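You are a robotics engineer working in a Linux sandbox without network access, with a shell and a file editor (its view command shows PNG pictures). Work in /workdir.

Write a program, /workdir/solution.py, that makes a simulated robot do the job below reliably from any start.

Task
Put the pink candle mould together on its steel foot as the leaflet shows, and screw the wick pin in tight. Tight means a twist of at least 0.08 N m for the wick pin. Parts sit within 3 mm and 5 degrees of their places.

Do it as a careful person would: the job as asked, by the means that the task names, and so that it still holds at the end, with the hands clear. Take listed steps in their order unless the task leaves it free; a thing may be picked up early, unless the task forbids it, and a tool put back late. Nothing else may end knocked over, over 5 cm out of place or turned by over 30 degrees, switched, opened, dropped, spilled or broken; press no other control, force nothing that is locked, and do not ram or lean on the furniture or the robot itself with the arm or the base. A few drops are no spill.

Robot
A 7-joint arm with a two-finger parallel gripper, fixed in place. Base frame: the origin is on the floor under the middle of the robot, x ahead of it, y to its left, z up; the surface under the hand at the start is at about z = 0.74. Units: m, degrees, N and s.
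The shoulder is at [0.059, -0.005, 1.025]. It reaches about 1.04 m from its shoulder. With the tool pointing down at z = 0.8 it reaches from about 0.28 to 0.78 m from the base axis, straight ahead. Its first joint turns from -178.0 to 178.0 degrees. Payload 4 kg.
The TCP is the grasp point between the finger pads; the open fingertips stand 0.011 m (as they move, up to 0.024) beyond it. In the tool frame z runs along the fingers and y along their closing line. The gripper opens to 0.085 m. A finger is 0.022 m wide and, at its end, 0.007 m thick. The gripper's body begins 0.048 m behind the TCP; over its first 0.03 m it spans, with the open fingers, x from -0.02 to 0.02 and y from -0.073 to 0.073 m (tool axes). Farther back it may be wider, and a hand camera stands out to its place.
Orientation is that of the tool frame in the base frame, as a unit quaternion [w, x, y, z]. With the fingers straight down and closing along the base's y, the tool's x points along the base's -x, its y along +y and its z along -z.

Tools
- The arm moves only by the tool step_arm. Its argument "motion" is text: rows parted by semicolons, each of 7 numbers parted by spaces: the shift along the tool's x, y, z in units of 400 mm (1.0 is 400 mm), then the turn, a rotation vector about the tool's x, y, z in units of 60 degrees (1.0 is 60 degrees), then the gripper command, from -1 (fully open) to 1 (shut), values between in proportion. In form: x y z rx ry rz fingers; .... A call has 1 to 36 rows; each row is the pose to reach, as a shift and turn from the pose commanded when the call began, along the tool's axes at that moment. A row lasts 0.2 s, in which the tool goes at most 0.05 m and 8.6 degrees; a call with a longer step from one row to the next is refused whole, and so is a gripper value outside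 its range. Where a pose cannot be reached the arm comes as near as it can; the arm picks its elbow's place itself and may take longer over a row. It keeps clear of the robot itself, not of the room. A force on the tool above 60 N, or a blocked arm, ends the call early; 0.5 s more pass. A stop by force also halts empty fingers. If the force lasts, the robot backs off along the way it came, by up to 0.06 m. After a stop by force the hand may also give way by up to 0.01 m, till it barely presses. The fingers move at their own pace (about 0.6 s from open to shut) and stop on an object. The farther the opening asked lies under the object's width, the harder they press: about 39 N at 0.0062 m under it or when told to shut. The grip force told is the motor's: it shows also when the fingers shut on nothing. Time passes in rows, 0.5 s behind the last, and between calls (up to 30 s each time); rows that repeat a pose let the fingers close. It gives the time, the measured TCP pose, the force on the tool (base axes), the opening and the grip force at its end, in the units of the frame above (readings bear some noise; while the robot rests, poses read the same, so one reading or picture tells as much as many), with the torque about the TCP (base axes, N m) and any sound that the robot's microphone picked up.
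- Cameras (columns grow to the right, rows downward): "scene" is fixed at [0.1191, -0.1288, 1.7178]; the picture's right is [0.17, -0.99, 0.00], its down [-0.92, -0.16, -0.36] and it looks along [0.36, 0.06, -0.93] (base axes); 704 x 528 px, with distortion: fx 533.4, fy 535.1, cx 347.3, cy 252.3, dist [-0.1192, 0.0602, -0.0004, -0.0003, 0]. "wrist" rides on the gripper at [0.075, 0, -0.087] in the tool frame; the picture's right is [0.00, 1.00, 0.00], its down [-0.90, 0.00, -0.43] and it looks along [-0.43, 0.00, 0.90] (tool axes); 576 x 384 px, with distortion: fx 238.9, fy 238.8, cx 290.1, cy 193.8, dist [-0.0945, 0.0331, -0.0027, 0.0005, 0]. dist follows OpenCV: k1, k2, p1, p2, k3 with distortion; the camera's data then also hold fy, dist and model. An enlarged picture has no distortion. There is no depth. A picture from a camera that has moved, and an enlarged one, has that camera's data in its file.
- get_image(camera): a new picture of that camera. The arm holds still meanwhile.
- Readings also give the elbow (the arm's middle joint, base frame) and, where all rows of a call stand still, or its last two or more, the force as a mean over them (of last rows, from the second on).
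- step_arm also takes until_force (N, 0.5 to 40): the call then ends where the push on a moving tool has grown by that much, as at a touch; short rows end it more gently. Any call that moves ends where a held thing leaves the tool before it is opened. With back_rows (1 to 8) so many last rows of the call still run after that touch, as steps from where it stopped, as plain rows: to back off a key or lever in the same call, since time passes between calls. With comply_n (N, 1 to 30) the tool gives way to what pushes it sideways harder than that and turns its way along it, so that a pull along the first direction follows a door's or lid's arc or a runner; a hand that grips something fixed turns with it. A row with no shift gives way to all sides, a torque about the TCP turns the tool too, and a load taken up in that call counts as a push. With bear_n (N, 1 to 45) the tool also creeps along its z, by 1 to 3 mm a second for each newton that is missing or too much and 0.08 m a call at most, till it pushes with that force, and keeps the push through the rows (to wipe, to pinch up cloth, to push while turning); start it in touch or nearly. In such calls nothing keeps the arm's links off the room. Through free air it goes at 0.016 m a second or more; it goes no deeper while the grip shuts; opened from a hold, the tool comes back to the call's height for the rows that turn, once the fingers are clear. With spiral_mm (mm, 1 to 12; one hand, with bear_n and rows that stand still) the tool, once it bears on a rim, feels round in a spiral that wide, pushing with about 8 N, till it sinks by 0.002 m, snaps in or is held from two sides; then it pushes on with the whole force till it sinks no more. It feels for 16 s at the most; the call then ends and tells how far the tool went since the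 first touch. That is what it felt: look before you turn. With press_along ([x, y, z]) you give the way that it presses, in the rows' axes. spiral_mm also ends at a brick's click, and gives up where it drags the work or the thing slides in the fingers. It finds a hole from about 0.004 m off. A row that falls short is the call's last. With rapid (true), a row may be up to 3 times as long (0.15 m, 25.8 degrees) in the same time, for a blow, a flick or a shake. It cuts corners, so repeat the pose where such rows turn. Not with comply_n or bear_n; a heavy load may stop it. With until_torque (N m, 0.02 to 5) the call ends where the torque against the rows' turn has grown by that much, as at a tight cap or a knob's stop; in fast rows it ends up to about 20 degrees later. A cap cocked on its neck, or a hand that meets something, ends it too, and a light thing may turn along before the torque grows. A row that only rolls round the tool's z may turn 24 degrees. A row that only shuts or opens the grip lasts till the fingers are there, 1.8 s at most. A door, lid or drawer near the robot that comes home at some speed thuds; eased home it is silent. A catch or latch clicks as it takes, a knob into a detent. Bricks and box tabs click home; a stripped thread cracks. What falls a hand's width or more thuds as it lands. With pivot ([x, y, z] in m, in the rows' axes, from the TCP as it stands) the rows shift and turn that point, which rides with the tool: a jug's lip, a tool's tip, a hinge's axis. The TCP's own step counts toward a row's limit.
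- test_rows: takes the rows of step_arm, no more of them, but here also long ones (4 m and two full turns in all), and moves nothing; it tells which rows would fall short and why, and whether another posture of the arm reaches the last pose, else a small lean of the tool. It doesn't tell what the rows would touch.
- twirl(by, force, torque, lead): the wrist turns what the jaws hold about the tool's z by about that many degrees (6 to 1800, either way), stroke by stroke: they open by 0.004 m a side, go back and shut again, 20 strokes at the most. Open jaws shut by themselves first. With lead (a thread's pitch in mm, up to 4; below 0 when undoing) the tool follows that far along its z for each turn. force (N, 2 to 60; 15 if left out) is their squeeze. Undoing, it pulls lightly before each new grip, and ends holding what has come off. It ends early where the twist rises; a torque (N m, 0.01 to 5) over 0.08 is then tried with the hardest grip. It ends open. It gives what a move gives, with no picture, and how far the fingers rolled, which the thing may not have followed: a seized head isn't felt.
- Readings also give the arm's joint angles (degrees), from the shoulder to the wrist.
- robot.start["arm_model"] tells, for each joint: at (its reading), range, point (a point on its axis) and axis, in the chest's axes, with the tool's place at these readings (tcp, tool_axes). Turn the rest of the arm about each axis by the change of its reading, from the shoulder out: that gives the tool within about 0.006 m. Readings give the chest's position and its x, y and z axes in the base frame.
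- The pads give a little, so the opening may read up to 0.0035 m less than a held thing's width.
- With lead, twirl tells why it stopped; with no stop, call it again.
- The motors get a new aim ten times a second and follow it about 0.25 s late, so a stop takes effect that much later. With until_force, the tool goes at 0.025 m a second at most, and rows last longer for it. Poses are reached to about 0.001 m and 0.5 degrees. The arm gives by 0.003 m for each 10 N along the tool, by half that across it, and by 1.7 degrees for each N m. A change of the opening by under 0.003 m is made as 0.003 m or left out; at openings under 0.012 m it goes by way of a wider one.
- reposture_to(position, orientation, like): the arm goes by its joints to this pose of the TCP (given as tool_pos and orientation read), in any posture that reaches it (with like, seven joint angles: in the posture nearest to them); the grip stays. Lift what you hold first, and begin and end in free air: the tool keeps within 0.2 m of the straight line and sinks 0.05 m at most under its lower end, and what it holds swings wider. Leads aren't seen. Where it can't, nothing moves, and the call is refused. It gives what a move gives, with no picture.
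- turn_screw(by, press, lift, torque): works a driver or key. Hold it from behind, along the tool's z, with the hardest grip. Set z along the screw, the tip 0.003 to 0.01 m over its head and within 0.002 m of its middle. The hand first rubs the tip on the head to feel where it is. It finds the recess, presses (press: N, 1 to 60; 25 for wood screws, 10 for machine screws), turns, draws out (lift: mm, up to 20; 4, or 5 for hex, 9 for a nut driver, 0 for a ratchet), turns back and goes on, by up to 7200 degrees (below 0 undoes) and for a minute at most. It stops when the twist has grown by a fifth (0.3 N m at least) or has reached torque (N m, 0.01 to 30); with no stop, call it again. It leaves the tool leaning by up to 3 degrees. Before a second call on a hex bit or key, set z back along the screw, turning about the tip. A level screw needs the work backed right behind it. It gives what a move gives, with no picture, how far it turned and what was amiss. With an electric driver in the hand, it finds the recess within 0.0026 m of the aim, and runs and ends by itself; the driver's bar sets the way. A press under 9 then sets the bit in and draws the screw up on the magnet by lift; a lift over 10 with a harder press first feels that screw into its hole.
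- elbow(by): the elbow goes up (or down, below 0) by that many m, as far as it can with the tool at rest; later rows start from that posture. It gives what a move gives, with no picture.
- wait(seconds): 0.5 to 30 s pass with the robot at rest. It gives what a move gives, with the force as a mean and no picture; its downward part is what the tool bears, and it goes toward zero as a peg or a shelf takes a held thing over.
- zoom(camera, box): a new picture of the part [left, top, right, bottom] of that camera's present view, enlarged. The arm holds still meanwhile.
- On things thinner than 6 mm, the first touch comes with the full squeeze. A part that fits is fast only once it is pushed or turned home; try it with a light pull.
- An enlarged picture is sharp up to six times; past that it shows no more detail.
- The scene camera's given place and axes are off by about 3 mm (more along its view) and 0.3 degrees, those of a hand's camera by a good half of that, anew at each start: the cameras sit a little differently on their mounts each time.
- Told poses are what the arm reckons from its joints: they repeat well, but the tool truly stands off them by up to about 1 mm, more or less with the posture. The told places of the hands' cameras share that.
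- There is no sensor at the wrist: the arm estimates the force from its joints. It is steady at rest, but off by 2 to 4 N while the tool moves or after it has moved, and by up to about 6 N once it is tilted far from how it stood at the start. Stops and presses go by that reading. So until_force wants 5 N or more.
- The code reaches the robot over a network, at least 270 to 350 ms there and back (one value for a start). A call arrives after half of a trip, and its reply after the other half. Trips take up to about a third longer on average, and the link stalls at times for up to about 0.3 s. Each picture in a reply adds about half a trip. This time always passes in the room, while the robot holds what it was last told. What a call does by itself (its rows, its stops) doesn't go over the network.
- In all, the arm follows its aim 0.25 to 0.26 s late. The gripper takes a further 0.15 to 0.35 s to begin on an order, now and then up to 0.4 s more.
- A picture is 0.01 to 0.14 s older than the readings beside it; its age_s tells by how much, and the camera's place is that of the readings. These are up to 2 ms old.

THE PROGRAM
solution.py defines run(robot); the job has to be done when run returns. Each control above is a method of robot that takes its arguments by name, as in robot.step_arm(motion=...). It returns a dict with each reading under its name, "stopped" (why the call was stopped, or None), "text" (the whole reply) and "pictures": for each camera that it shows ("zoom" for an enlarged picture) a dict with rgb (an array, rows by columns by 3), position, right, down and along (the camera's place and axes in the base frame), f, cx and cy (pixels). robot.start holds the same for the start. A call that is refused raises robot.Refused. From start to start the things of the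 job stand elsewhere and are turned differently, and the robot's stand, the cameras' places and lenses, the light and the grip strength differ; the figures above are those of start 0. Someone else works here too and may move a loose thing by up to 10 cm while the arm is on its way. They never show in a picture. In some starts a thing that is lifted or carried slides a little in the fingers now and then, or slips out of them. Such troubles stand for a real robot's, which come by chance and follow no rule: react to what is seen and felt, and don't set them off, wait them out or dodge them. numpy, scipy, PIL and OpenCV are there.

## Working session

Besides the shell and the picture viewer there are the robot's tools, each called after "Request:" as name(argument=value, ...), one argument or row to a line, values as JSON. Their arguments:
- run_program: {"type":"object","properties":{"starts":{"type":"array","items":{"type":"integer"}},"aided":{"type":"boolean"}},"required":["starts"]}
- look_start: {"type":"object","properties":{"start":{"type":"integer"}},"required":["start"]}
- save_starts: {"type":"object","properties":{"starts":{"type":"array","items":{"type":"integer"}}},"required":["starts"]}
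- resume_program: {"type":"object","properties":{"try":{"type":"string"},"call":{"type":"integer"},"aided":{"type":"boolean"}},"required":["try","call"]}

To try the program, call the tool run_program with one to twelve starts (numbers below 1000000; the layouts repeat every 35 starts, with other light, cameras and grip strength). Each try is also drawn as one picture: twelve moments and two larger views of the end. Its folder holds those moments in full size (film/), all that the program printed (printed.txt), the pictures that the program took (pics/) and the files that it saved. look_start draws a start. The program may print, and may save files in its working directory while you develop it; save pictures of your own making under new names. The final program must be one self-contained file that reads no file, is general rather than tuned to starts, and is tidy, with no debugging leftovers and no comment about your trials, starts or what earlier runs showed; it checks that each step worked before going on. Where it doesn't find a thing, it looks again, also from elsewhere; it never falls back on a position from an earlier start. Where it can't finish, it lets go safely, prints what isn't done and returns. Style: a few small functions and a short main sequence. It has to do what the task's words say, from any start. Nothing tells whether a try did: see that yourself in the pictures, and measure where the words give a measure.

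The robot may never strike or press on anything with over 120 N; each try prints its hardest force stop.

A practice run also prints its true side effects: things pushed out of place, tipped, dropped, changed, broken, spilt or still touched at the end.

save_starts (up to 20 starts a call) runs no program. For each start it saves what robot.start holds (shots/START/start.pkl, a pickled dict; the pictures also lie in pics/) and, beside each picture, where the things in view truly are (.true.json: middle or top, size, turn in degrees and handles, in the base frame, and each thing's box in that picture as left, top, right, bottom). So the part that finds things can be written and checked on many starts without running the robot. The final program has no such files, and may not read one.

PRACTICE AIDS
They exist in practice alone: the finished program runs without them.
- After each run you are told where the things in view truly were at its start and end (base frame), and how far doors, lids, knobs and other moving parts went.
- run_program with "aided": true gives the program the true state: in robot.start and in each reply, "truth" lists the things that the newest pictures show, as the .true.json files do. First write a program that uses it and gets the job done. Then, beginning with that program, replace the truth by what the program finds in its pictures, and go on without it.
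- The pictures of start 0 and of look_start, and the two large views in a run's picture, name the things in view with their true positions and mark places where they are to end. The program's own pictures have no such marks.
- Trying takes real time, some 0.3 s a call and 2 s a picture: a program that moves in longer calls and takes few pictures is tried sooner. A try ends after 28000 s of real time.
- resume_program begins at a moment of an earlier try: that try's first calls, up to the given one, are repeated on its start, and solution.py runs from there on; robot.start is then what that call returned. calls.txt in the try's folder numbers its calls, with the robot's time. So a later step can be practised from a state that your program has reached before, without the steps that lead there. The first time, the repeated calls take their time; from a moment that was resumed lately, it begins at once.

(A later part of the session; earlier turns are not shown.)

Request:
run_program(
  starts=[0,1,2,4,5,7,8,13,15,16,17,19],
  aided=true,
)

```text
start 0: the program ran to its end; ended at 25 s after 19 calls; force stops 0; side effects: none; picture: runs/006_start0/film.png
truly, at the start (base frame, m): pink mould half middle [0.4, -0.163, 0.786], turned 120.0 degrees; pink mould half middle [0.482, 0.026, 0.786], turned 70.0 degrees; blue mould band middle [0.587, 0.006, 0.746], turned 82.0 degrees; yellow mould band middle [0.425, -0.062, 0.746], turned 59.0 degrees; red mould band middle [0.415, -0.31, 0.746], turned 11.0 degrees; mould funnel middle [0.514, -0.301, 0.754], turned -43.0 degrees; wick pin middle [0.57, 0.128, 0.82], turned 14.0 degrees; pin stand middle [0.569, 0.129, 0.767], turned -76.0 degrees
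truly, at the end (base frame, m): pink mould half middle [0.4, -0.163, 0.786], turned 120.0 degrees; pink mould half middle [0.482, 0.026, 0.786], turned 70.0 degrees; blue mould band middle [0.587, 0.006, 0.746], turned 82.0 degrees; yellow mould band middle [0.425, -0.062, 0.746], turned 59.0 degrees; red mould band middle [0.415, -0.31, 0.746], turned 11.0 degrees; mould funnel middle [0.514, -0.301, 0.754], turned -43.0 degrees; wick pin middle [0.57, 0.128, 0.82], turned 14.0 degrees; steel mould foot middle [0.558, -0.135, 0.757], turned -90.0 degrees; leaflet middle [0.793, -0.055, 0.873], turned -95.0 degrees; pin stand middle [0.569, 0.129, 0.767], turned -76.0 degrees; clear ribboned lid middle [0.61, -0.462, 0.767], turned 1.0 degrees; orange hexagon wax melt middle [0.453, -0.5, 0.751], turned -73.0 degrees
[-17.4, -9.7, 1.5, 105.0, -8.6, 61.1, 21.6] 7.2
zoom pink mould half [265, 174, 399, 263] 4.20 times; it has an f, cx and cy of its own (384, 576, 3)
zoom pink mould half [166, 131, 301, 220] 4.15 times; it has an f, cx and cy of its own (384, 576, 3)
zoom blue mould band [204, 97, 291, 155] 6.39 times; it has an f, cx and cy of its own (384, 576, 3)
zoom yellow mould band [237, 175, 324, 233] 6.57 times; it has an f, cx and cy of its own (384, 576, 3)
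zoom red mould band [354, 180, 441, 237] 6.24 times; it has an f, cx and cy of its own (384, 576, 3)
zoom mould funnel [351, 132, 439, 191] 6.18 times; it has an f, cx and cy of its own (384, 576, 3)
zoom wick pin [101, 77, 246, 174] 3.67 times; it has an f, cx and cy of its own (384, 576, 3)
zoom steel mould foot [253, 97, 379, 181] 4.46 times; it has an f, cx and cy of its own (384, 576, 3)
zoom pads [163, 181, 416, 350] 2.14 times; it has an f, cx and cy of its own (384, 576, 3)
move [ 0.561 -0.135  0.918] -> [ 0.5  0.3 -0.9] [0.34 0.   0.  ] F [1.7, -1.2, 0.7] w 0.0852 0.3 j [-12.8, 34.7, 4.3, 82.5, -3.1, 63.0, 17.8] None []
move [ 0.558 -0.132  0.918] -> [-1.2  0.3 -0. ] [-0.08  0.24  0.16] F [0.4, -1.7, 1.7] w 0.0852 0.0 j [-25.9, 35.7, -18.5, 82.9, 12.2, 63.5, 95.2] None []
zoom foot90 [180, 86, 403, 234] 2.50 times; it has an f, cx and cy of its own (384, 576, 3)
move [ 0.561 -0.135  0.918] -> [0.3 0.  0.5] [ 0.11 -0.23 -0.11] F [0.6, -0.6, -0.7] w 0.0852 0.1 j [-12.9, 34.5, 4.0, 82.7, -2.7, 62.8, 17.3] None []
move [ 0.558 -0.138  0.918] -> [ 0.5 -0.6 -0.5] [-0.16 -0.   -0.  ] F [0.0, -0.1, 0.1] w 0.0852 0.0 j [0.2, 35.8, 26.6, 83.7, -16.8, 64.4, -60.7] None []
zoom foot-90 [179, 87, 401, 235] 2.51 times; it has an f, cx and cy of its own (384, 576, 3)
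zoom pads2 [163, 181, 416, 350] 2.14 times; it has an f, cx and cy of its own (384, 576, 3)

start 1: the program ran to its end; ended at 12 s after 11 calls; force stops 0; side effects: none; picture: runs/006_start1/film.png
truly, at the start (base frame, m): pink mould half middle [0.585, -0.308, 0.786], turned 160.0 degrees; pink mould half middle [0.643, 0.171, 0.786], turned -151.0 degrees; blue mould band middle [0.63, 0.044, 0.746], turned -180.0 degrees; yellow mould band middle [0.684, -0.065, 0.746], turned 166.0 degrees; red mould band middle [0.596, -0.063, 0.746], turned 53.0 degrees; mould funnel middle [0.727, -0.368, 0.754], turned 35.0 degrees; wick pin middle [0.733, 0.031, 0.82], turned 17.0 degrees
truly, at the end (base frame, m): pink mould half middle [0.585, -0.308, 0.786], turned 160.0 degrees; pink mould half middle [0.643, 0.171, 0.786], turned -151.0 degrees; blue mould band middle [0.63, 0.044, 0.746], turned -180.0 degrees; yellow mould band middle [0.684, -0.065, 0.746], turned 166.0 degrees; red mould band middle [0.596, -0.063, 0.746], turned 53.0 degrees; mould funnel middle [0.727, -0.368, 0.754], turned 35.0 degrees; wick pin middle [0.733, 0.031, 0.82], turned 17.0 degrees
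[-16.5, -9.7, 2.6, 104.9, -8.7, 61.3, 21.7] 7.2
zoom pink mould half [339, 78, 474, 168] 3.96 times; it has an f, cx and cy of its own (384, 576, 3)
zoom pink mould half [96, 49, 230, 139] 3.90 times; it has an f, cx and cy of its own (384, 576, 3)
zoom blue mould band [187, 77, 274, 135] 6.24 times; it has an f, cx and cy of its own (384, 576, 3)
zoom yellow mould band [239, 51, 326, 110] 6.13 times; it has an f, cx and cy of its own (384, 576, 3)
zoom red mould band [238, 93, 325, 151] 6.43 times; it has an f, cx and cy of its own (384, 576, 3)
zoom mould funnel [381, 32, 470, 91] 5.81 times; it has an f, cx and cy of its own (384, 576, 3)
zoom wick pin [156, 0, 302, 85] 3.71 times; it has an f, cx and cy of its own (384, 576, 3)
zoom pads [163, 181, 416, 350] 2.14 times; it has an f, cx and cy of its own (384, 576, 3)

start 2: the program ran to its end; ended at 28 s after 19 calls; force stops 0; side effects: none; picture: runs/006_start2/film.png
truly, at the start (base frame, m): pink mould half middle [0.597, -0.36, 0.786], turned -169.0 degrees; pink mould half middle [0.672, 0.006, 0.786], turned -86.0 degrees; blue mould band middle [0.48, -0.05, 0.746], turned 75.0 degrees; yellow mould band middle [0.684, -0.325, 0.746], turned 134.0 degrees; red mould band middle [0.476, -0.174, 0.746], turned -133.0 degrees; mould funnel middle [0.453, -0.295, 0.754], turned 126.0 degrees; wick pin middle [0.564, 0.056, 0.82], turned -27.0 degrees
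truly, at the end (base frame, m): pink mould half middle [0.597, -0.36, 0.786], turned -169.0 degrees; pink mould half middle [0.672, 0.006, 0.786], turned -86.0 degrees; blue mould band middle [0.48, -0.05, 0.746], turned 75.0 degrees; yellow mould band middle [0.684, -0.325, 0.746], turned 134.0 degrees; red mould band middle [0.476, -0.174, 0.746], turned -133.0 degrees; mould funnel middle [0.453, -0.295, 0.754], turned 126.0 degrees; wick pin middle [0.564, 0.056, 0.82], turned -27.0 degrees; steel mould foot middle [0.608, -0.185, 0.757], turned -90.0 degrees; leaflet middle [0.875, -0.195, 0.873], turned -90.0 degrees; pin stand middle [0.565, 0.058, 0.767], turned -117.0 degrees; clear ribboned lid middle [0.66, -0.512, 0.767], turned 1.0 degrees; orange hexagon wax melt middle [0.503, -0.55, 0.751], turned -73.0 degrees
[-13.1, -10.0, 5.0, 105.2, -7.6, 60.8, 20.3] 8.7
zoom pink mould half [364, 73, 498, 162] 3.93 times; it has an f, cx and cy of its own (384, 576, 3)
zoom pink mould half [178, 34, 312, 123] 3.99 times; it has an f, cx and cy of its own (384, 576, 3)
zoom blue mould band [232, 149, 319, 207] 6.57 times; it has an f, cx and cy of its own (384, 576, 3)
zoom yellow mould band [360, 54, 447, 112] 6.00 times; it has an f, cx and cy of its own (384, 576, 3)
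zoom red mould band [292, 151, 378, 209] 6.53 times; it has an f, cx and cy of its own (384, 576, 3)
zoom mould funnel [349, 161, 438, 220] 6.14 times; it has an f, cx and cy of its own (384, 576, 3)
zoom wick pin [141, 81, 286, 178] 3.76 times; it has an f, cx and cy of its own (384, 576, 3)
zoom steel mould foot [278, 73, 404, 157] 4.35 times; it has an f, cx and cy of its own (384, 576, 3)
zoom pads [163, 181, 416, 350] 2.14 times; it has an f, cx and cy of its own (384, 576, 3)
move [ 0.611 -0.185  0.918] -> [ 0.2 -0.4 -0.8] [0.11 0.34 0.34] F [-0.6, 1.2, 1.6] w 0.0851 0.0 j [-15.4, 43.0, 6.7, 66.7, -4.8, 71.0, 22.2] None []
move [ 0.608 -0.182  0.918] -> [-0.5  0.   0.4] [-0.32 -0.16  0.  ] F [-1.1, 2.2, -0.3] w 0.0851 0.2 j [-26.0, 43.0, -15.2, 68.2, 11.3, 69.9, 100.9] None []
zoom foot90 [178, 85, 401, 233] 2.50 times; it has an f, cx and cy of its own (384, 576, 3)
move [ 0.611 -0.185  0.918] -> [-0.3  0.7  0.4] [0.23 0.   0.  ] F [-0.1, 0.2, 0.7] w 0.0851 0.0 j [-15.7, 42.6, 6.0, 67.2, -4.5, 70.5, 21.6] None []
move [ 0.608 -0.188  0.918] -> [ 0.7 -0.2 -0.9] [-0.16 -0.   -0.32] F [-0.2, 1.0, 0.4] w 0.0851 0.1 j [-5.6, 44.0, 27.2, 68.3, -19.4, 72.0, -58.2] None []
zoom foot-90 [179, 86, 402, 235] 2.50 times; it has an f, cx and cy of its own (384, 576, 3)
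zoom pads2 [163, 181, 416, 350] 2.14 times; it has an f, cx and cy of its own (384, 576, 3)

start 4: the program ran to its end; ended at 25 s after 19 calls; force stops 0; side effects: none; picture: runs/006_start4/film.png
truly, at the start (base frame, m): pink mould half middle [0.709, -0.278, 0.786], turned 92.0 degrees; pink mould half middle [0.59, 0.025, 0.786], turned 34.0 degrees; blue mould band middle [0.482, -0.01, 0.746], turned -64.0 degrees; yellow mould band middle [0.726, -0.173, 0.746], turned 89.0 degrees; red mould band middle [0.699, 0.012, 0.746], turned 170.0 degrees; mould funnel middle [0.475, -0.301, 0.754], turned 127.0 degrees; wick pin middle [0.56, 0.119, 0.82], turned -14.0 degrees; pin stand middle [0.56, 0.121, 0.767], turned -104.0 degrees
truly, at the end (base frame, m): pink mould half middle [0.709, -0.278, 0.786], turned 92.0 degrees; pink mould half middle [0.59, 0.025, 0.786], turned 34.0 degrees; blue mould band middle [0.482, -0.01, 0.746], turned -64.0 degrees; yellow mould band middle [0.726, -0.173, 0.746], turned 89.0 degrees; red mould band middle [0.699, 0.012, 0.746], turned 170.0 degrees; mould funnel middle [0.475, -0.301, 0.754], turned 127.0 degrees; wick pin middle [0.56, 0.119, 0.82], turned -14.0 degrees; steel mould foot middle [0.608, -0.135, 0.757], turned -90.0 degrees; leaflet middle [0.87, -0.129, 0.873], turned -90.0 degrees; pin stand middle [0.56, 0.121, 0.767], turned -104.0 degrees; clear ribboned lid middle [0.66, -0.462, 0.767], turned 1.0 degrees; orange hexagon wax melt middle [0.503, -0.5, 0.751], turned -73.0 degrees
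[-14.3, -9.8, 3.8, 105.2, -7.7, 60.9, 20.5] 6.9
zoom pink mould half [321, 16, 456, 105] 3.89 times; it has an f, cx and cy of its own (384, 576, 3)
zoom pink mould half [167, 74, 301, 164] 4.06 times; it has an f, cx and cy of its own (384, 576, 3)
zoom blue mould band [211, 147, 298, 206] 6.43 times; it has an f, cx and cy of its own (384, 576, 3)
zoom yellow mould band [288, 33, 376, 91] 6.06 times; it has an f, cx and cy of its own (384, 576, 3)
zoom red mould band [201, 45, 289, 103] 6.10 times; it has an f, cx and cy of its own (384, 576, 3)
zoom mould funnel [351, 150, 439, 209] 6.20 times; it has an f, cx and cy of its own (384, 576, 3)
zoom wick pin [105, 83, 251, 180] 3.67 times; it has an f, cx and cy of its own (384, 576, 3)
zoom steel mould foot [252, 72, 379, 156] 4.39 times; it has an f, cx and cy of its own (384, 576, 3)
zoom pads [163, 181, 416, 350] 2.14 times; it has an f, cx and cy of its own (384, 576, 3)
move [ 0.611 -0.135  0.918] -> [ 1.3  1.1 -0. ] [0.23 0.   0.11] F [-0.3, 1.2, 1.2] w 0.0851 0.1 j [-11.3, 40.9, 5.0, 70.6, -3.8, 68.7, 16.6] None []
move [ 0.608 -0.132  0.918] -> [-1.1  0.   0.4] [ 0.08 -0.08  0.16] F [1.7, -0.1, 0.3] w 0.0851 0.1 j [-22.8, 41.5, -17.3, 71.6, 12.1, 68.6, 95.4] None []
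zoom foot90 [179, 86, 401, 234] 2.51 times; it has an f, cx and cy of its own (384, 576, 3)
move [ 0.611 -0.135  0.918] -> [ 0.8  0.1 -0.3] [ 0.23  0.   -0.34] F [1.0, 0.4, 0.9] w 0.0851 0.1 j [-11.6, 40.9, 4.6, 70.7, -3.5, 68.6, 16.1] None []
move [ 0.608 -0.138  0.918] -> [-0.1  0.2  0.4] [-0.16 -0.    0.16] F [1.6, 1.6, 2.4] w 0.0851 0.1 j [-0.4, 41.8, 26.3, 72.2, -18.1, 69.9, -62.8] None []
zoom foot-90 [178, 86, 401, 234] 2.50 times; it has an f, cx and cy of its own (384, 576, 3)
zoom pads2 [163, 181, 416, 350] 2.14 times; it has an f, cx and cy of its own (384, 576, 3)

start 5: the program ran to its end; ended at 27 s after 19 calls; force stops 0; side effects: none; picture: runs/006_start5/film.png
truly, at the start (base frame, m): pink mould half middle [0.579, 0.053, 0.786], turned 111.0 degrees; pink mould half middle [0.763, -0.171, 0.786], turned 5.0 degrees; blue mould band middle [0.55, 0.144, 0.746], turned -127.0 degrees; yellow mould band middle [0.506, -0.135, 0.746], turned 101.0 degrees; red mould band middle [0.49, 0.05, 0.746], turned 23.0 degrees; mould funnel middle [0.578, -0.229, 0.754], turned -31.0 degrees; wick pin middle [0.7, 0.139, 0.82], turned -5.0 degrees; pin stand middle [0.7, 0.141, 0.767], turned -95.0 degrees
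truly, at the end (base frame, m): pink mould half middle [0.579, 0.053, 0.786], turned 111.0 degrees; pink mould half middle [0.763, -0.171, 0.786], turned 5.0 degrees; blue mould band middle [0.55, 0.144, 0.746], turned -127.0 degrees; yellow mould band middle [0.506, -0.135, 0.746], turned 101.0 degrees; red mould band middle [0.49, 0.05, 0.746], turned 23.0 degrees; mould funnel middle [0.578, -0.229, 0.754], turned -31.0 degrees; wick pin middle [0.7, 0.139, 0.82], turned -5.0 degrees; steel mould foot middle [0.658, -0.085, 0.757], turned -90.0 degrees; leaflet middle [0.912, -0.092, 0.873], turned -89.0 degrees; pin stand middle [0.7, 0.141, 0.767], turned -95.0 degrees; clear ribboned lid middle [0.71, -0.412, 0.767], turned 1.0 degrees; orange hexagon wax melt middle [0.553, -0.45, 0.751], turned -73.0 degrees
[-14.0, -9.9, 4.3, 105.2, -7.8, 60.8, 20.8] 6.9
zoom pink mould half [153, 81, 287, 170] 4.10 times; it has an f, cx and cy of its own (384, 576, 3)
zoom pink mould half [268, 0, 402, 79] 4.07 times; it has an f, cx and cy of its own (384, 576, 3)
zoom blue mould band [139, 116, 226, 174] 6.19 times; it has an f, cx and cy of its own (384, 576, 3)
zoom yellow mould band [272, 136, 359, 194] 6.55 times; it has an f, cx and cy of its own (384, 576, 3)
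zoom red mould band [183, 144, 270, 202] 6.45 times; it has an f, cx and cy of its own (384, 576, 3)
zoom mould funnel [317, 101, 405, 160] 6.23 times; it has an f, cx and cy of its own (384, 576, 3)
zoom wick pin [97, 8, 242, 105] 3.57 times; it has an f, cx and cy of its own (384, 576, 3)
zoom steel mould foot [228, 49, 354, 133] 4.34 times; it has an f, cx and cy of its own (384, 576, 3)
zoom pads [163, 181, 416, 350] 2.14 times; it has an f, cx and cy of its own (384, 576, 3)
move [ 0.661 -0.085  0.918] -> [-0.3  0.7  0.6] [ 0.34  0.11 -0.11] F [0.4, -1.1, 0.6] w 0.0852 0.0 j [-6.9, 46.4, 3.1, 59.6, -2.6, 74.2, 9.6] None []
move [ 0.658 -0.082  0.918] -> [-0.5 -0.3 -0.2] [-0.16  0.    0.32] F [0.3, 0.0, 0.4] w 0.0852 0.2 j [-15.6, 47.2, -17.4, 60.4, 13.4, 74.1, 90.2] None []
zoom foot90 [178, 85, 402, 234] 2.49 times; it has an f, cx and cy of its own (384, 576, 3)
move [ 0.661 -0.085  0.918] -> [1.1 0.1 0.9] [-0.11  0.   -0.23] F [0.4, 0.0, -0.2] w 0.0852 0.0 j [-6.7, 46.5, 3.1, 59.4, -2.2, 74.1, 9.3] None []
move [ 0.658 -0.088  0.918] -> [ 0.1  0.5 -1. ] [ 0.49 -0.16 -0.16] F [0.3, 0.2, -0.1] w 0.0852 0.2 j [1.7, 46.9, 23.1, 61.2, -17.7, 75.0, -70.9] None []
zoom foot-90 [178, 84, 402, 233] 2.48 times; it has an f, cx and cy of its own (384, 576, 3)
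zoom pads2 [163, 181, 416, 350] 2.14 times; it has an f, cx and cy of its own (384, 576, 3)

start 7: the program ran to its end; ended at 12 s after 11 calls; force stops 0; side effects: none; picture: runs/006_start7/film.png
truly, at the start (base frame, m): pink mould half middle [0.731, -0.202, 0.786], turned 136.0 degrees; pink mould half middle [0.7, 0.034, 0.786], turned -103.0 degrees; blue mould band middle [0.567, -0.054, 0.746], turned 118.0 degrees; yellow mould band middle [0.59, -0.195, 0.746], turned -144.0 degrees; red mould band middle [0.772, 0.123, 0.746], turned 112.0 degrees; mould funnel middle [0.586, -0.297, 0.754], turned -72.0 degrees; wick pin middle [0.631, 0.115, 0.82], turned 4.0 degrees
truly, at the end (base frame, m): pink mould half middle [0.731, -0.202, 0.786], turned 136.0 degrees; pink mould half middle [0.7, 0.034, 0.786], turned -103.0 degrees; blue mould band middle [0.567, -0.054, 0.746], turned 118.0 degrees; yellow mould band middle [0.59, -0.195, 0.746], turned -144.0 degrees; red mould band middle [0.772, 0.123, 0.746], turned 112.0 degrees; mould funnel middle [0.586, -0.297, 0.754], turned -72.0 degrees; wick pin middle [0.631, 0.115, 0.82], turned 4.0 degrees
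[-14.3, -9.9, 4.1, 105.2, -8.0, 60.8, 21.0] 6.7
zoom pink mould half [283, 6, 418, 95] 3.90 times; it has an f, cx and cy of its own (384, 576, 3)
zoom pink mould half [163, 20, 298, 110] 3.89 times; it has an f, cx and cy of its own (384, 576, 3)
zoom blue mould band [233, 108, 320, 166] 6.49 times; it has an f, cx and cy of its own (384, 576, 3)
zoom yellow mould band [300, 97, 387, 155] 6.37 times; it has an f, cx and cy of its own (384, 576, 3)
zoom red mould band [151, 15, 238, 73] 5.86 times; it has an f, cx and cy of its own (384, 576, 3)
zoom mould funnel [349, 98, 437, 157] 6.14 times; it has an f, cx and cy of its own (384, 576, 3)
zoom wick pin [109, 45, 254, 142] 3.63 times; it has an f, cx and cy of its own (384, 576, 3)
zoom pads [163, 181, 416, 350] 2.14 times; it has an f, cx and cy of its own (384, 576, 3)

start 8: the program ran to its end; ended at 30 s after 19 calls; force stops 0; side effects: none; picture: runs/006_start8/film.png
truly, at the start (base frame, m): pink mould half middle [0.814, -0.298, 0.786], turned 174.0 degrees; pink mould half middle [0.587, -0.255, 0.786], turned -58.0 degrees; blue mould band middle [0.566, 0.002, 0.746], turned -107.0 degrees; yellow mould band middle [0.672, -0.285, 0.746], turned 176.0 degrees; red mould band middle [0.52, -0.165, 0.746], turned -68.0 degrees; mould funnel middle [0.514, -0.378, 0.754], turned 103.0 degrees; wick pin middle [0.661, 0.139, 0.82], turned 1.0 degrees; steel mould foot middle [0.658, -0.135, 0.757], turned -90.0 degrees
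truly, at the end (base frame, m): pink mould half middle [0.814, -0.298, 0.786], turned 174.0 degrees; pink mould half middle [0.587, -0.255, 0.786], turned -58.0 degrees; blue mould band middle [0.566, 0.002, 0.746], turned -107.0 degrees; yellow mould band middle [0.672, -0.285, 0.746], turned 176.0 degrees; red mould band middle [0.52, -0.165, 0.746], turned -68.0 degrees; mould funnel middle [0.514, -0.378, 0.754], turned 103.0 degrees; wick pin middle [0.661, 0.139, 0.82], turned 1.0 degrees; steel mould foot middle [0.658, -0.135, 0.757], turned -90.0 degrees; leaflet middle [0.851, -0.034, 0.873], turned -83.0 degrees; pin stand middle [0.66, 0.141, 0.767], turned -89.0 degrees; clear ribboned lid middle [0.71, -0.462, 0.767], turned 1.0 degrees; orange hexagon wax melt middle [0.553, -0.5, 0.751], turned -73.0 degrees
[-11.9, -9.8, 6.2, 105.0, -7.6, 61.2, 20.5] 9.6
zoom pink mould half [331, 0, 467, 55] 3.94 times; it has an f, cx and cy of its own (384, 576, 3)
zoom pink mould half [313, 76, 448, 166] 4.02 times; it has an f, cx and cy of its own (384, 576, 3)
zoom blue mould band [208, 107, 295, 165] 6.43 times; it has an f, cx and cy of its own (384, 576, 3)
zoom yellow mould band [343, 58, 430, 117] 5.96 times; it has an f, cx and cy of its own (384, 576, 3)
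zoom red mould band [288, 129, 375, 187] 6.51 times; it has an f, cx and cy of its own (384, 576, 3)
zoom mould funnel [388, 132, 477, 191] 5.92 times; it has an f, cx and cy of its own (384, 576, 3)
zoom wick pin [98, 29, 243, 125] 3.63 times; it has an f, cx and cy of its own (384, 576, 3)
zoom steel mould foot [254, 48, 380, 133] 4.26 times; it has an f, cx and cy of its own (384, 576, 3)
zoom pads [163, 181, 416, 350] 2.14 times; it has an f, cx and cy of its own (384, 576, 3)
move [ 0.661 -0.135  0.918] -> [ 0.  -1.1  0.4] [-0.34  0.11  0.23] F [0.3, 1.6, 3.4] w 0.0853 0.1 j [-10.8, 47.8, 4.5, 56.9, -3.1, 75.4, 14.7] None []
move [ 0.658 -0.132  0.918] -> [-0.2 -0.3  0.4] [ 0.32 -0.32 -0.32] F [0.3, -0.5, 0.4] w 0.0853 0.0 j [-19.7, 48.2, -16.2, 58.0, 12.0, 74.9, 95.4] None []
zoom foot90 [178, 86, 400, 234] 2.51 times; it has an f, cx and cy of its own (384, 576, 3)
move [ 0.661 -0.135  0.918] -> [ 0.5  0.7 -1.5] [-0.23  0.   -0.11] F [0.3, 0.0, 0.1] w 0.0853 0.0 j [-10.9, 47.9, 4.1, 57.0, -2.9, 75.2, 14.3] None []
move [ 0.658 -0.138  0.918] -> [ 0.  -0.4  1.2] [ 0.  0. -0.] F [-0.9, -0.4, 0.3] w 0.0853 0.0 j [-3.1, 48.4, 23.6, 58.0, -17.9, 76.8, -66.5] None []
zoom foot-90 [179, 86, 400, 234] 2.51 times; it has an f, cx and cy of its own (384, 576, 3)
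zoom pads2 [163, 181, 416, 350] 2.14 times; it has an f, cx and cy of its own (384, 576, 3)

start 13: the program ran to its end; ended at 26 s after 19 calls; force stops 0; side effects: none; picture: runs/006_start13/film.png
truly, at the start (base frame, m): pink mould half middle [0.761, -0.187, 0.786], turned 56.0 degrees; pink mould half middle [0.609, 0.232, 0.786], turned 33.0 degrees; blue mould band middle [0.518, 0.158, 0.746], turned -34.0 degrees; yellow mould band middle [0.651, -0.172, 0.746], turned 53.0 degrees; red mould band middle [0.53, 0.045, 0.746], turned -150.0 degrees; mould funnel middle [0.561, -0.19, 0.754], turned 125.0 degrees; wick pin middle [0.717, 0.191, 0.82], turned 29.0 degrees; steel mould foot middle [0.658, -0.035, 0.757], turned -90.0 degrees; pin stand middle [0.716, 0.192, 0.767], turned -61.0 degrees
truly, at the end (base frame, m): pink mould half middle [0.761, -0.187, 0.786], turned 56.0 degrees; pink mould half middle [0.609, 0.232, 0.786], turned 33.0 degrees; blue mould band middle [0.518, 0.158, 0.746], turned -34.0 degrees; yellow mould band middle [0.651, -0.172, 0.746], turned 53.0 degrees; red mould band middle [0.53, 0.045, 0.746], turned -150.0 degrees; mould funnel middle [0.561, -0.19, 0.754], turned 125.0 degrees; wick pin middle [0.717, 0.191, 0.82], turned 29.0 degrees; steel mould foot middle [0.658, -0.035, 0.757], turned -90.0 degrees; leaflet middle [0.918, 0.014, 0.873], turned -87.0 degrees; pin stand middle [0.716, 0.192, 0.767], turned -61.0 degrees; clear ribboned lid middle [0.71, -0.362, 0.767], turned 1.0 degrees; orange hexagon wax melt middle [0.553, -0.4, 0.751], turned -73.0 degrees
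[-17.4, -9.7, 1.8, 105.1, -8.9, 61.1, 22.1] 7.1
zoom pink mould half [277, 0, 411, 80] 4.06 times; it has an f, cx and cy of its own (384, 576, 3)
zoom pink mould half [65, 67, 200, 157] 3.85 times; it has an f, cx and cy of its own (384, 576, 3)
zoom blue mould band [133, 131, 221, 189] 6.12 times; it has an f, cx and cy of its own (384, 576, 3)
zoom yellow mould band [290, 68, 377, 126] 6.25 times; it has an f, cx and cy of its own (384, 576, 3)
zoom red mould band [186, 125, 273, 183] 6.44 times; it has an f, cx and cy of its own (384, 576, 3)
zoom mould funnel [299, 109, 388, 168] 6.31 times; it has an f, cx and cy of its own (384, 576, 3)
zoom wick pin [71, 0, 217, 97] 3.59 times; it has an f, cx and cy of its own (384, 576, 3)
zoom steel mould foot [205, 49, 331, 133] 4.31 times; it has an f, cx and cy of its own (384, 576, 3)
zoom pads [163, 181, 416, 350] 2.14 times; it has an f, cx and cy of its own (384, 576, 3)
move [ 0.661 -0.035  0.918] -> [ 0.2 -0.9 -0.5] [0.   0.11 0.  ] F [-0.8, -0.7, -0.4] w 0.0853 0.0 j [-3.4, 45.8, 0.3, 61.0, -0.3, 73.2, 3.7] None []
move [ 0.658 -0.032  0.918] -> [-0.2  0.   0.4] [ 0.16 -0.    0.  ] F [-0.1, 2.0, 0.2] w 0.0853 0.0 j [-12.4, 47.0, -20.4, 61.6, 15.3, 73.9, 83.8] None []
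zoom foot90 [179, 86, 401, 234] 2.51 times; it has an f, cx and cy of its own (384, 576, 3)
move [ 0.661 -0.035  0.918] -> [-0.3  0.5 -0.2] [ 0.   -0.11  0.  ] F [-0.5, 1.1, -0.8] w 0.0853 0.2 j [-3.2, 45.6, 0.5, 61.4, -0.4, 73.0, 3.7] None []
move [ 0.658 -0.038  0.918] -> [0.4 0.  0.4] [-0.24  0.08 -0.32] F [0.6, 0.5, -1.8] w 0.0853 0.2 j [6.2, 46.1, 21.4, 62.2, -15.6, 74.4, -76.9] None []
zoom foot-90 [179, 86, 401, 234] 2.51 times; it has an f, cx and cy of its own (384, 576, 3)
zoom pads2 [163, 181, 416, 350] 2.14 times; it has an f, cx and cy of its own (384, 576, 3)

start 15: the program ran to its end; ended at 26 s after 19 calls; force stops 0; side effects: none; picture: runs/006_start15/film.png
truly, at the start (base frame, m): pink mould half middle [0.596, -0.157, 0.786], turned 42.0 degrees; pink mould half middle [0.718, -0.158, 0.786], turned -112.0 degrees; blue mould band middle [0.585, 0.162, 0.746], turned -130.0 degrees; yellow mould band middle [0.515, -0.227, 0.746], turned 88.0 degrees; red mould band middle [0.73, -0.02, 0.746], turned 28.0 degrees; mould funnel middle [0.492, -0.127, 0.754], turned 130.0 degrees; wick pin middle [0.693, 0.142, 0.82], turned -9.0 degrees; pin stand middle [0.693, 0.144, 0.767], turned -99.0 degrees
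truly, at the end (base frame, m): pink mould half middle [0.596, -0.157, 0.786], turned 42.0 degrees; pink mould half middle [0.718, -0.158, 0.786], turned -112.0 degrees; blue mould band middle [0.585, 0.162, 0.746], turned -130.0 degrees; red mould band middle [0.73, -0.02, 0.746], turned 28.0 degrees; mould funnel middle [0.492, -0.127, 0.754], turned 130.0 degrees; wick pin middle [0.693, 0.142, 0.82], turned -9.0 degrees; steel mould foot middle [0.608, -0.035, 0.757], turned -90.0 degrees; pin stand middle [0.693, 0.144, 0.767], turned -99.0 degrees; leaflet middle [0.877, -0.053, 0.873], turned -90.0 degrees; clear ribboned lid middle [0.66, -0.362, 0.767], turned 1.0 degrees; orange hexagon wax melt middle [0.503, -0.4, 0.751], turned -73.0 degrees
[-15.3, -9.8, 3.3, 105.0, -8.1, 61.1, 20.9] 6.8
zoom pink mould half [262, 71, 397, 160] 4.12 times; it has an f, cx and cy of its own (384, 576, 3)
zoom pink mould half [262, 10, 396, 100] 3.90 times; it has an f, cx and cy of its own (384, 576, 3)
zoom blue mould band [132, 100, 219, 158] 6.14 times; it has an f, cx and cy of its own (384, 576, 3)
zoom yellow mould band [316, 131, 403, 189] 6.43 times; it has an f, cx and cy of its own (384, 576, 3)
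zoom red mould band [217, 31, 305, 89] 6.07 times; it has an f, cx and cy of its own (384, 576, 3)
zoom mould funnel [268, 142, 357, 201] 6.41 times; it has an f, cx and cy of its own (384, 576, 3)
zoom wick pin [96, 12, 241, 109] 3.58 times; it has an f, cx and cy of its own (384, 576, 3)
zoom steel mould foot [204, 72, 330, 157] 4.33 times; it has an f, cx and cy of its own (384, 576, 3)
zoom pads [163, 181, 416, 350] 2.14 times; it has an f, cx and cy of its own (384, 576, 3)
move [ 0.611 -0.035  0.918] -> [ 1.1  0.6 -0.2] [-0.23  0.    0.34] F [0.1, -0.2, 0.0] w 0.0852 0.1 j [-3.9, 39.0, -0.6, 74.4, 0.6, 66.6, 3.6] None []
move [ 0.608 -0.032  0.918] -> [-1.  -0.1  0.3] [-0.   -0.16  0.  ] F [-0.1, -1.4, -0.5] w 0.0852 0.1 j [-15.9, 40.4, -22.9, 75.3, 15.9, 67.2, 81.9] None []
zoom foot90 [179, 85, 401, 234] 2.50 times; it has an f, cx and cy of its own (384, 576, 3)
move [ 0.611 -0.035  0.918] -> [0.2 0.2 0.2] [ 0.23  0.   -0.11] F [-0.8, -0.6, -1.1] w 0.0852 0.1 j [-4.1, 38.8, -0.4, 74.6, 0.0, 66.5, 3.7] None []
move [ 0.608 -0.038  0.918] -> [ 0.2 -0.4 -0.6] [-0.    0.32 -0.16] F [-0.7, -0.8, -1.2] w 0.0852 0.1 j [7.9, 39.6, 22.1, 75.5, -14.9, 68.0, -74.9] None []
zoom foot-90 [177, 86, 400, 235] 2.50 times; it has an f, cx and cy of its own (384, 576, 3)
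zoom pads2 [163, 181, 416, 350] 2.14 times; it has an f, cx and cy of its own (384, 576, 3)

start 16: the program ran to its end; ended at 26 s after 19 calls; force stops 0; side effects: none; picture: runs/006_start16/film.png
truly, at the start (base frame, m): pink mould half middle [0.642, -0.004, 0.786], turned 125.0 degrees; pink mould half middle [0.676, 0.081, 0.786], turned -97.0 degrees; blue mould band middle [0.493, -0.008, 0.746], turned -163.0 degrees; yellow mould band middle [0.593, -0.334, 0.746], turned -123.0 degrees; red mould band middle [0.425, -0.123, 0.746], turned -17.0 degrees; mould funnel middle [0.407, -0.239, 0.754], turned 110.0 degrees; wick pin middle [0.527, 0.086, 0.82], turned -16.0 degrees; pin stand middle [0.527, 0.087, 0.767], turned -106.0 degrees
truly, at the end (base frame, m): pink mould half middle [0.642, -0.004, 0.786], turned 125.0 degrees; pink mould half middle [0.676, 0.081, 0.786], turned -97.0 degrees; blue mould band middle [0.493, -0.008, 0.746], turned -163.0 degrees; yellow mould band middle [0.593, -0.334, 0.746], turned -123.0 degrees; red mould band middle [0.425, -0.123, 0.746], turned -17.0 degrees; mould funnel middle [0.407, -0.239, 0.754], turned 110.0 degrees; wick pin middle [0.527, 0.086, 0.82], turned -16.0 degrees; steel mould foot middle [0.558, -0.135, 0.757], turned -90.0 degrees; pin stand middle [0.527, 0.087, 0.767], turned -106.0 degrees; leaflet middle [0.823, -0.154, 0.873], turned -90.0 degrees; clear ribboned lid middle [0.61, -0.462, 0.767], turned 1.0 degrees; orange hexagon wax melt middle [0.453, -0.5, 0.751], turned -73.0 degrees
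[-13.7, -9.7, 4.9, 104.9, -8.1, 61.3, 21.2] 6.9
zoom pink mould half [183, 48, 318, 137] 4.05 times; it has an f, cx and cy of its own (384, 576, 3)
zoom pink mould half [140, 31, 275, 121] 3.89 times; it has an f, cx and cy of its own (384, 576, 3)
zoom blue mould band [211, 142, 298, 200] 6.54 times; it has an f, cx and cy of its own (384, 576, 3)
zoom yellow mould band [366, 96, 453, 154] 6.12 times; it has an f, cx and cy of its own (384, 576, 3)
zoom red mould band [267, 175, 354, 233] 6.56 times; it has an f, cx and cy of its own (384, 576, 3)
zoom mould funnel [323, 184, 411, 242] 6.32 times; it has an f, cx and cy of its own (384, 576, 3)
zoom wick pin [124, 100, 269, 197] 3.75 times; it has an f, cx and cy of its own (384, 576, 3)
zoom steel mould foot [254, 97, 380, 181] 4.46 times; it has an f, cx and cy of its own (384, 576, 3)
zoom pads [163, 181, 416, 350] 2.14 times; it has an f, cx and cy of its own (384, 576, 3)
move [ 0.561 -0.135  0.918] -> [0.2 0.  0.1] [ 0.11  0.11 -0.46] F [1.6, -1.5, 1.2] w 0.0851 0.1 j [-11.8, 34.7, 5.8, 82.4, -3.7, 63.2, 17.8] None []
move [ 0.558 -0.132  0.918] -> [ 0.2 -0.4  0.2] [-0.24 -0.08  0.49] F [1.0, 0.2, -0.2] w 0.0851 0.1 j [-25.4, 35.5, -17.5, 83.0, 11.5, 63.1, 96.3] None []
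zoom foot90 [178, 84, 401, 233] 2.50 times; it has an f, cx and cy of its own (384, 576, 3)
move [ 0.561 -0.135  0.918] -> [0.  0.1 0.4] [ 0.   -0.11 -0.34] F [1.5, -0.2, 1.2] w 0.0851 0.1 j [-12.1, 34.5, 5.2, 82.7, -3.3, 62.9, 17.6] None []
move [ 0.558 -0.138  0.918] -> [-0.6  0.  -0.1] [ 0.08 -0.08  0.16] F [-0.2, 0.9, 1.7] w 0.0851 0.1 j [0.7, 35.8, 27.5, 84.0, -17.5, 64.4, -60.0] None []
zoom foot-90 [178, 85, 401, 234] 2.50 times; it has an f, cx and cy of its own (384, 576, 3)
zoom pads2 [163, 181, 416, 350] 2.14 times; it has an f, cx and cy of its own (384, 576, 3)

start 17: the program ran to its end; ended at 28 s after 19 calls; force stops 0; side effects: none; picture: runs/006_start17/film.png
truly, at the start (base frame, m): pink mould half middle [0.704, -0.18, 0.786], turned -2.0 degrees; pink mould half middle [0.693, -0.301, 0.786], turned -44.0 degrees; blue mould band middle [0.465, -0.07, 0.746], turned 79.0 degrees; yellow mould band middle [0.602, -0.269, 0.746], turned -76.0 degrees; red mould band middle [0.499, -0.17, 0.746], turned -66.0 degrees; mould funnel middle [0.653, 0.029, 0.754], turned 169.0 degrees; wick pin middle [0.496, 0.121, 0.82], turned -2.0 degrees; orange hexagon wax melt middle [0.503, -0.5, 0.751], turned -73.0 degrees; purple triangle wax melt middle [0.536, -0.568, 0.751], turned -50.0 degrees; steel mould foot middle [0.608, -0.135, 0.757], turned -90.0 degrees
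truly, at the end (base frame, m): pink mould half middle [0.704, -0.18, 0.786], turned -2.0 degrees; pink mould half middle [0.693, -0.301, 0.786], turned -44.0 degrees; blue mould band middle [0.465, -0.07, 0.746], turned 79.0 degrees; yellow mould band middle [0.602, -0.269, 0.746], turned -76.0 degrees; red mould band middle [0.499, -0.17, 0.746], turned -66.0 degrees; mould funnel middle [0.653, 0.029, 0.754], turned 169.0 degrees; wick pin middle [0.496, 0.121, 0.82], turned -2.0 degrees; steel mould foot middle [0.608, -0.135, 0.757], turned -90.0 degrees; leaflet middle [0.857, -0.1, 0.873], turned -93.0 degrees; pin stand middle [0.495, 0.123, 0.767], turned -92.0 degrees; clear ribboned lid middle [0.66, -0.462, 0.767], turned 1.0 degrees; orange hexagon wax melt middle [0.503, -0.5, 0.751], turned -73.0 degrees
[-16.3, -9.8, 2.5, 105.1, -8.5, 61.1, 21.7] 8.5
zoom pink mould half [274, 18, 409, 107] 3.94 times; it has an f, cx and cy of its own (384, 576, 3)
zoom pink mould half [335, 25, 469, 115] 3.87 times; it has an f, cx and cy of its own (384, 576, 3)
zoom blue mould band [241, 156, 328, 214] 6.59 times; it has an f, cx and cy of its own (384, 576, 3)
zoom yellow mould band [336, 92, 423, 150] 6.24 times; it has an f, cx and cy of its own (384, 576, 3)
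zoom red mould band [290, 140, 377, 198] 6.53 times; it has an f, cx and cy of its own (384, 576, 3)
zoom mould funnel [193, 64, 282, 123] 6.09 times; it has an f, cx and cy of its own (384, 576, 3)
zoom wick pin [105, 118, 250, 214] 3.71 times; it has an f, cx and cy of its own (384, 576, 3)
zoom steel mould foot [254, 73, 380, 157] 4.39 times; it has an f, cx and cy of its own (384, 576, 3)
zoom pads [163, 181, 416, 350] 2.14 times; it has an f, cx and cy of its own (384, 576, 3)
move [ 0.611 -0.135  0.918] -> [-0.5 -1.2  0.6] [ 0.23 -0.23 -0.23] F [-0.7, 0.8, 0.2] w 0.0852 0.2 j [-12.4, 40.6, 3.4, 71.2, -2.6, 68.2, 15.7] None []
move [ 0.608 -0.132  0.918] -> [-0.1  0.1 -0.4] [-0.32  0.32  0.  ] F [-0.7, -0.4, 0.5] w 0.0852 0.2 j [-23.0, 42.1, -18.5, 71.0, 13.6, 69.2, 94.2] None []
zoom foot90 [179, 85, 402, 234] 2.50 times; it has an f, cx and cy of its own (384, 576, 3)
move [ 0.611 -0.135  0.918] -> [ 0.9 -0.4  0.9] [ 0.46 -0.11  0.  ] F [-0.9, -0.4, -0.1] w 0.0852 0.1 j [-12.5, 40.8, 3.0, 70.6, -2.5, 68.6, 15.7] None []
move [ 0.608 -0.138  0.918] -> [-0.6 -0.2 -0.9] [-0.41  0.08 -0.16] F [-2.7, 0.1, -0.2] w 0.0852 0.1 j [-0.9, 41.7, 25.2, 72.3, -17.2, 69.6, -63.9] None []
zoom foot-90 [177, 87, 400, 236] 2.50 times; it has an f, cx and cy of its own (384, 576, 3)
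zoom pads2 [163, 181, 416, 350] 2.14 times; it has an f, cx and cy of its own (384, 576, 3)

start 19: the program ran to its end; ended at 13 s after 11 calls; force stops 0; side effects: none; picture: runs/006_start19/film.png
truly, at the start (base frame, m): pink mould half middle [0.596, -0.162, 0.786], turned 156.0 degrees; pink mould half middle [0.814, 0.113, 0.786], turned 169.0 degrees; blue mould band middle [0.566, 0.029, 0.746], turned -111.0 degrees; yellow mould band middle [0.767, -0.287, 0.746], turned 76.0 degrees; red mould band middle [0.606, 0.156, 0.746], turned 2.0 degrees; mould funnel middle [0.627, -0.27, 0.754], turned 89.0 degrees; wick pin middle [0.721, 0.08, 0.82], turned -18.0 degrees
truly, at the end (base frame, m): pink mould half middle [0.596, -0.162, 0.786], turned 156.0 degrees; pink mould half middle [0.814, 0.113, 0.786], turned 169.0 degrees; blue mould band middle [0.566, 0.029, 0.746], turned -111.0 degrees; yellow mould band middle [0.767, -0.287, 0.746], turned 76.0 degrees; red mould band middle [0.606, 0.156, 0.746], turned 2.0 degrees; mould funnel middle [0.627, -0.27, 0.754], turned 89.0 degrees; wick pin middle [0.721, 0.08, 0.82], turned -18.0 degrees
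[-16.4, -9.7, 2.6, 105.1, -8.7, 61.0, 21.7] 7.0
zoom pink mould half [265, 72, 400, 161] 4.12 times; it has an f, cx and cy of its own (384, 576, 3)
zoom pink mould half [126, 0, 261, 56] 3.96 times; it has an f, cx and cy of its own (384, 576, 3)
zoom blue mould band [194, 108, 281, 166] 6.41 times; it has an f, cx and cy of its own (384, 576, 3)
zoom yellow mould band [342, 16, 430, 74] 5.88 times; it has an f, cx and cy of its own (384, 576, 3)
zoom red mould band [135, 90, 222, 148] 6.13 times; it has an f, cx and cy of its own (384, 576, 3)
zoom mould funnel [337, 78, 426, 137] 6.06 times; it has an f, cx and cy of its own (384, 576, 3)
zoom wick pin [130, 0, 275, 93] 3.70 times; it has an f, cx and cy of its own (384, 576, 3)
zoom pads [163, 181, 416, 350] 2.14 times; it has an f, cx and cy of its own (384, 576, 3)
```

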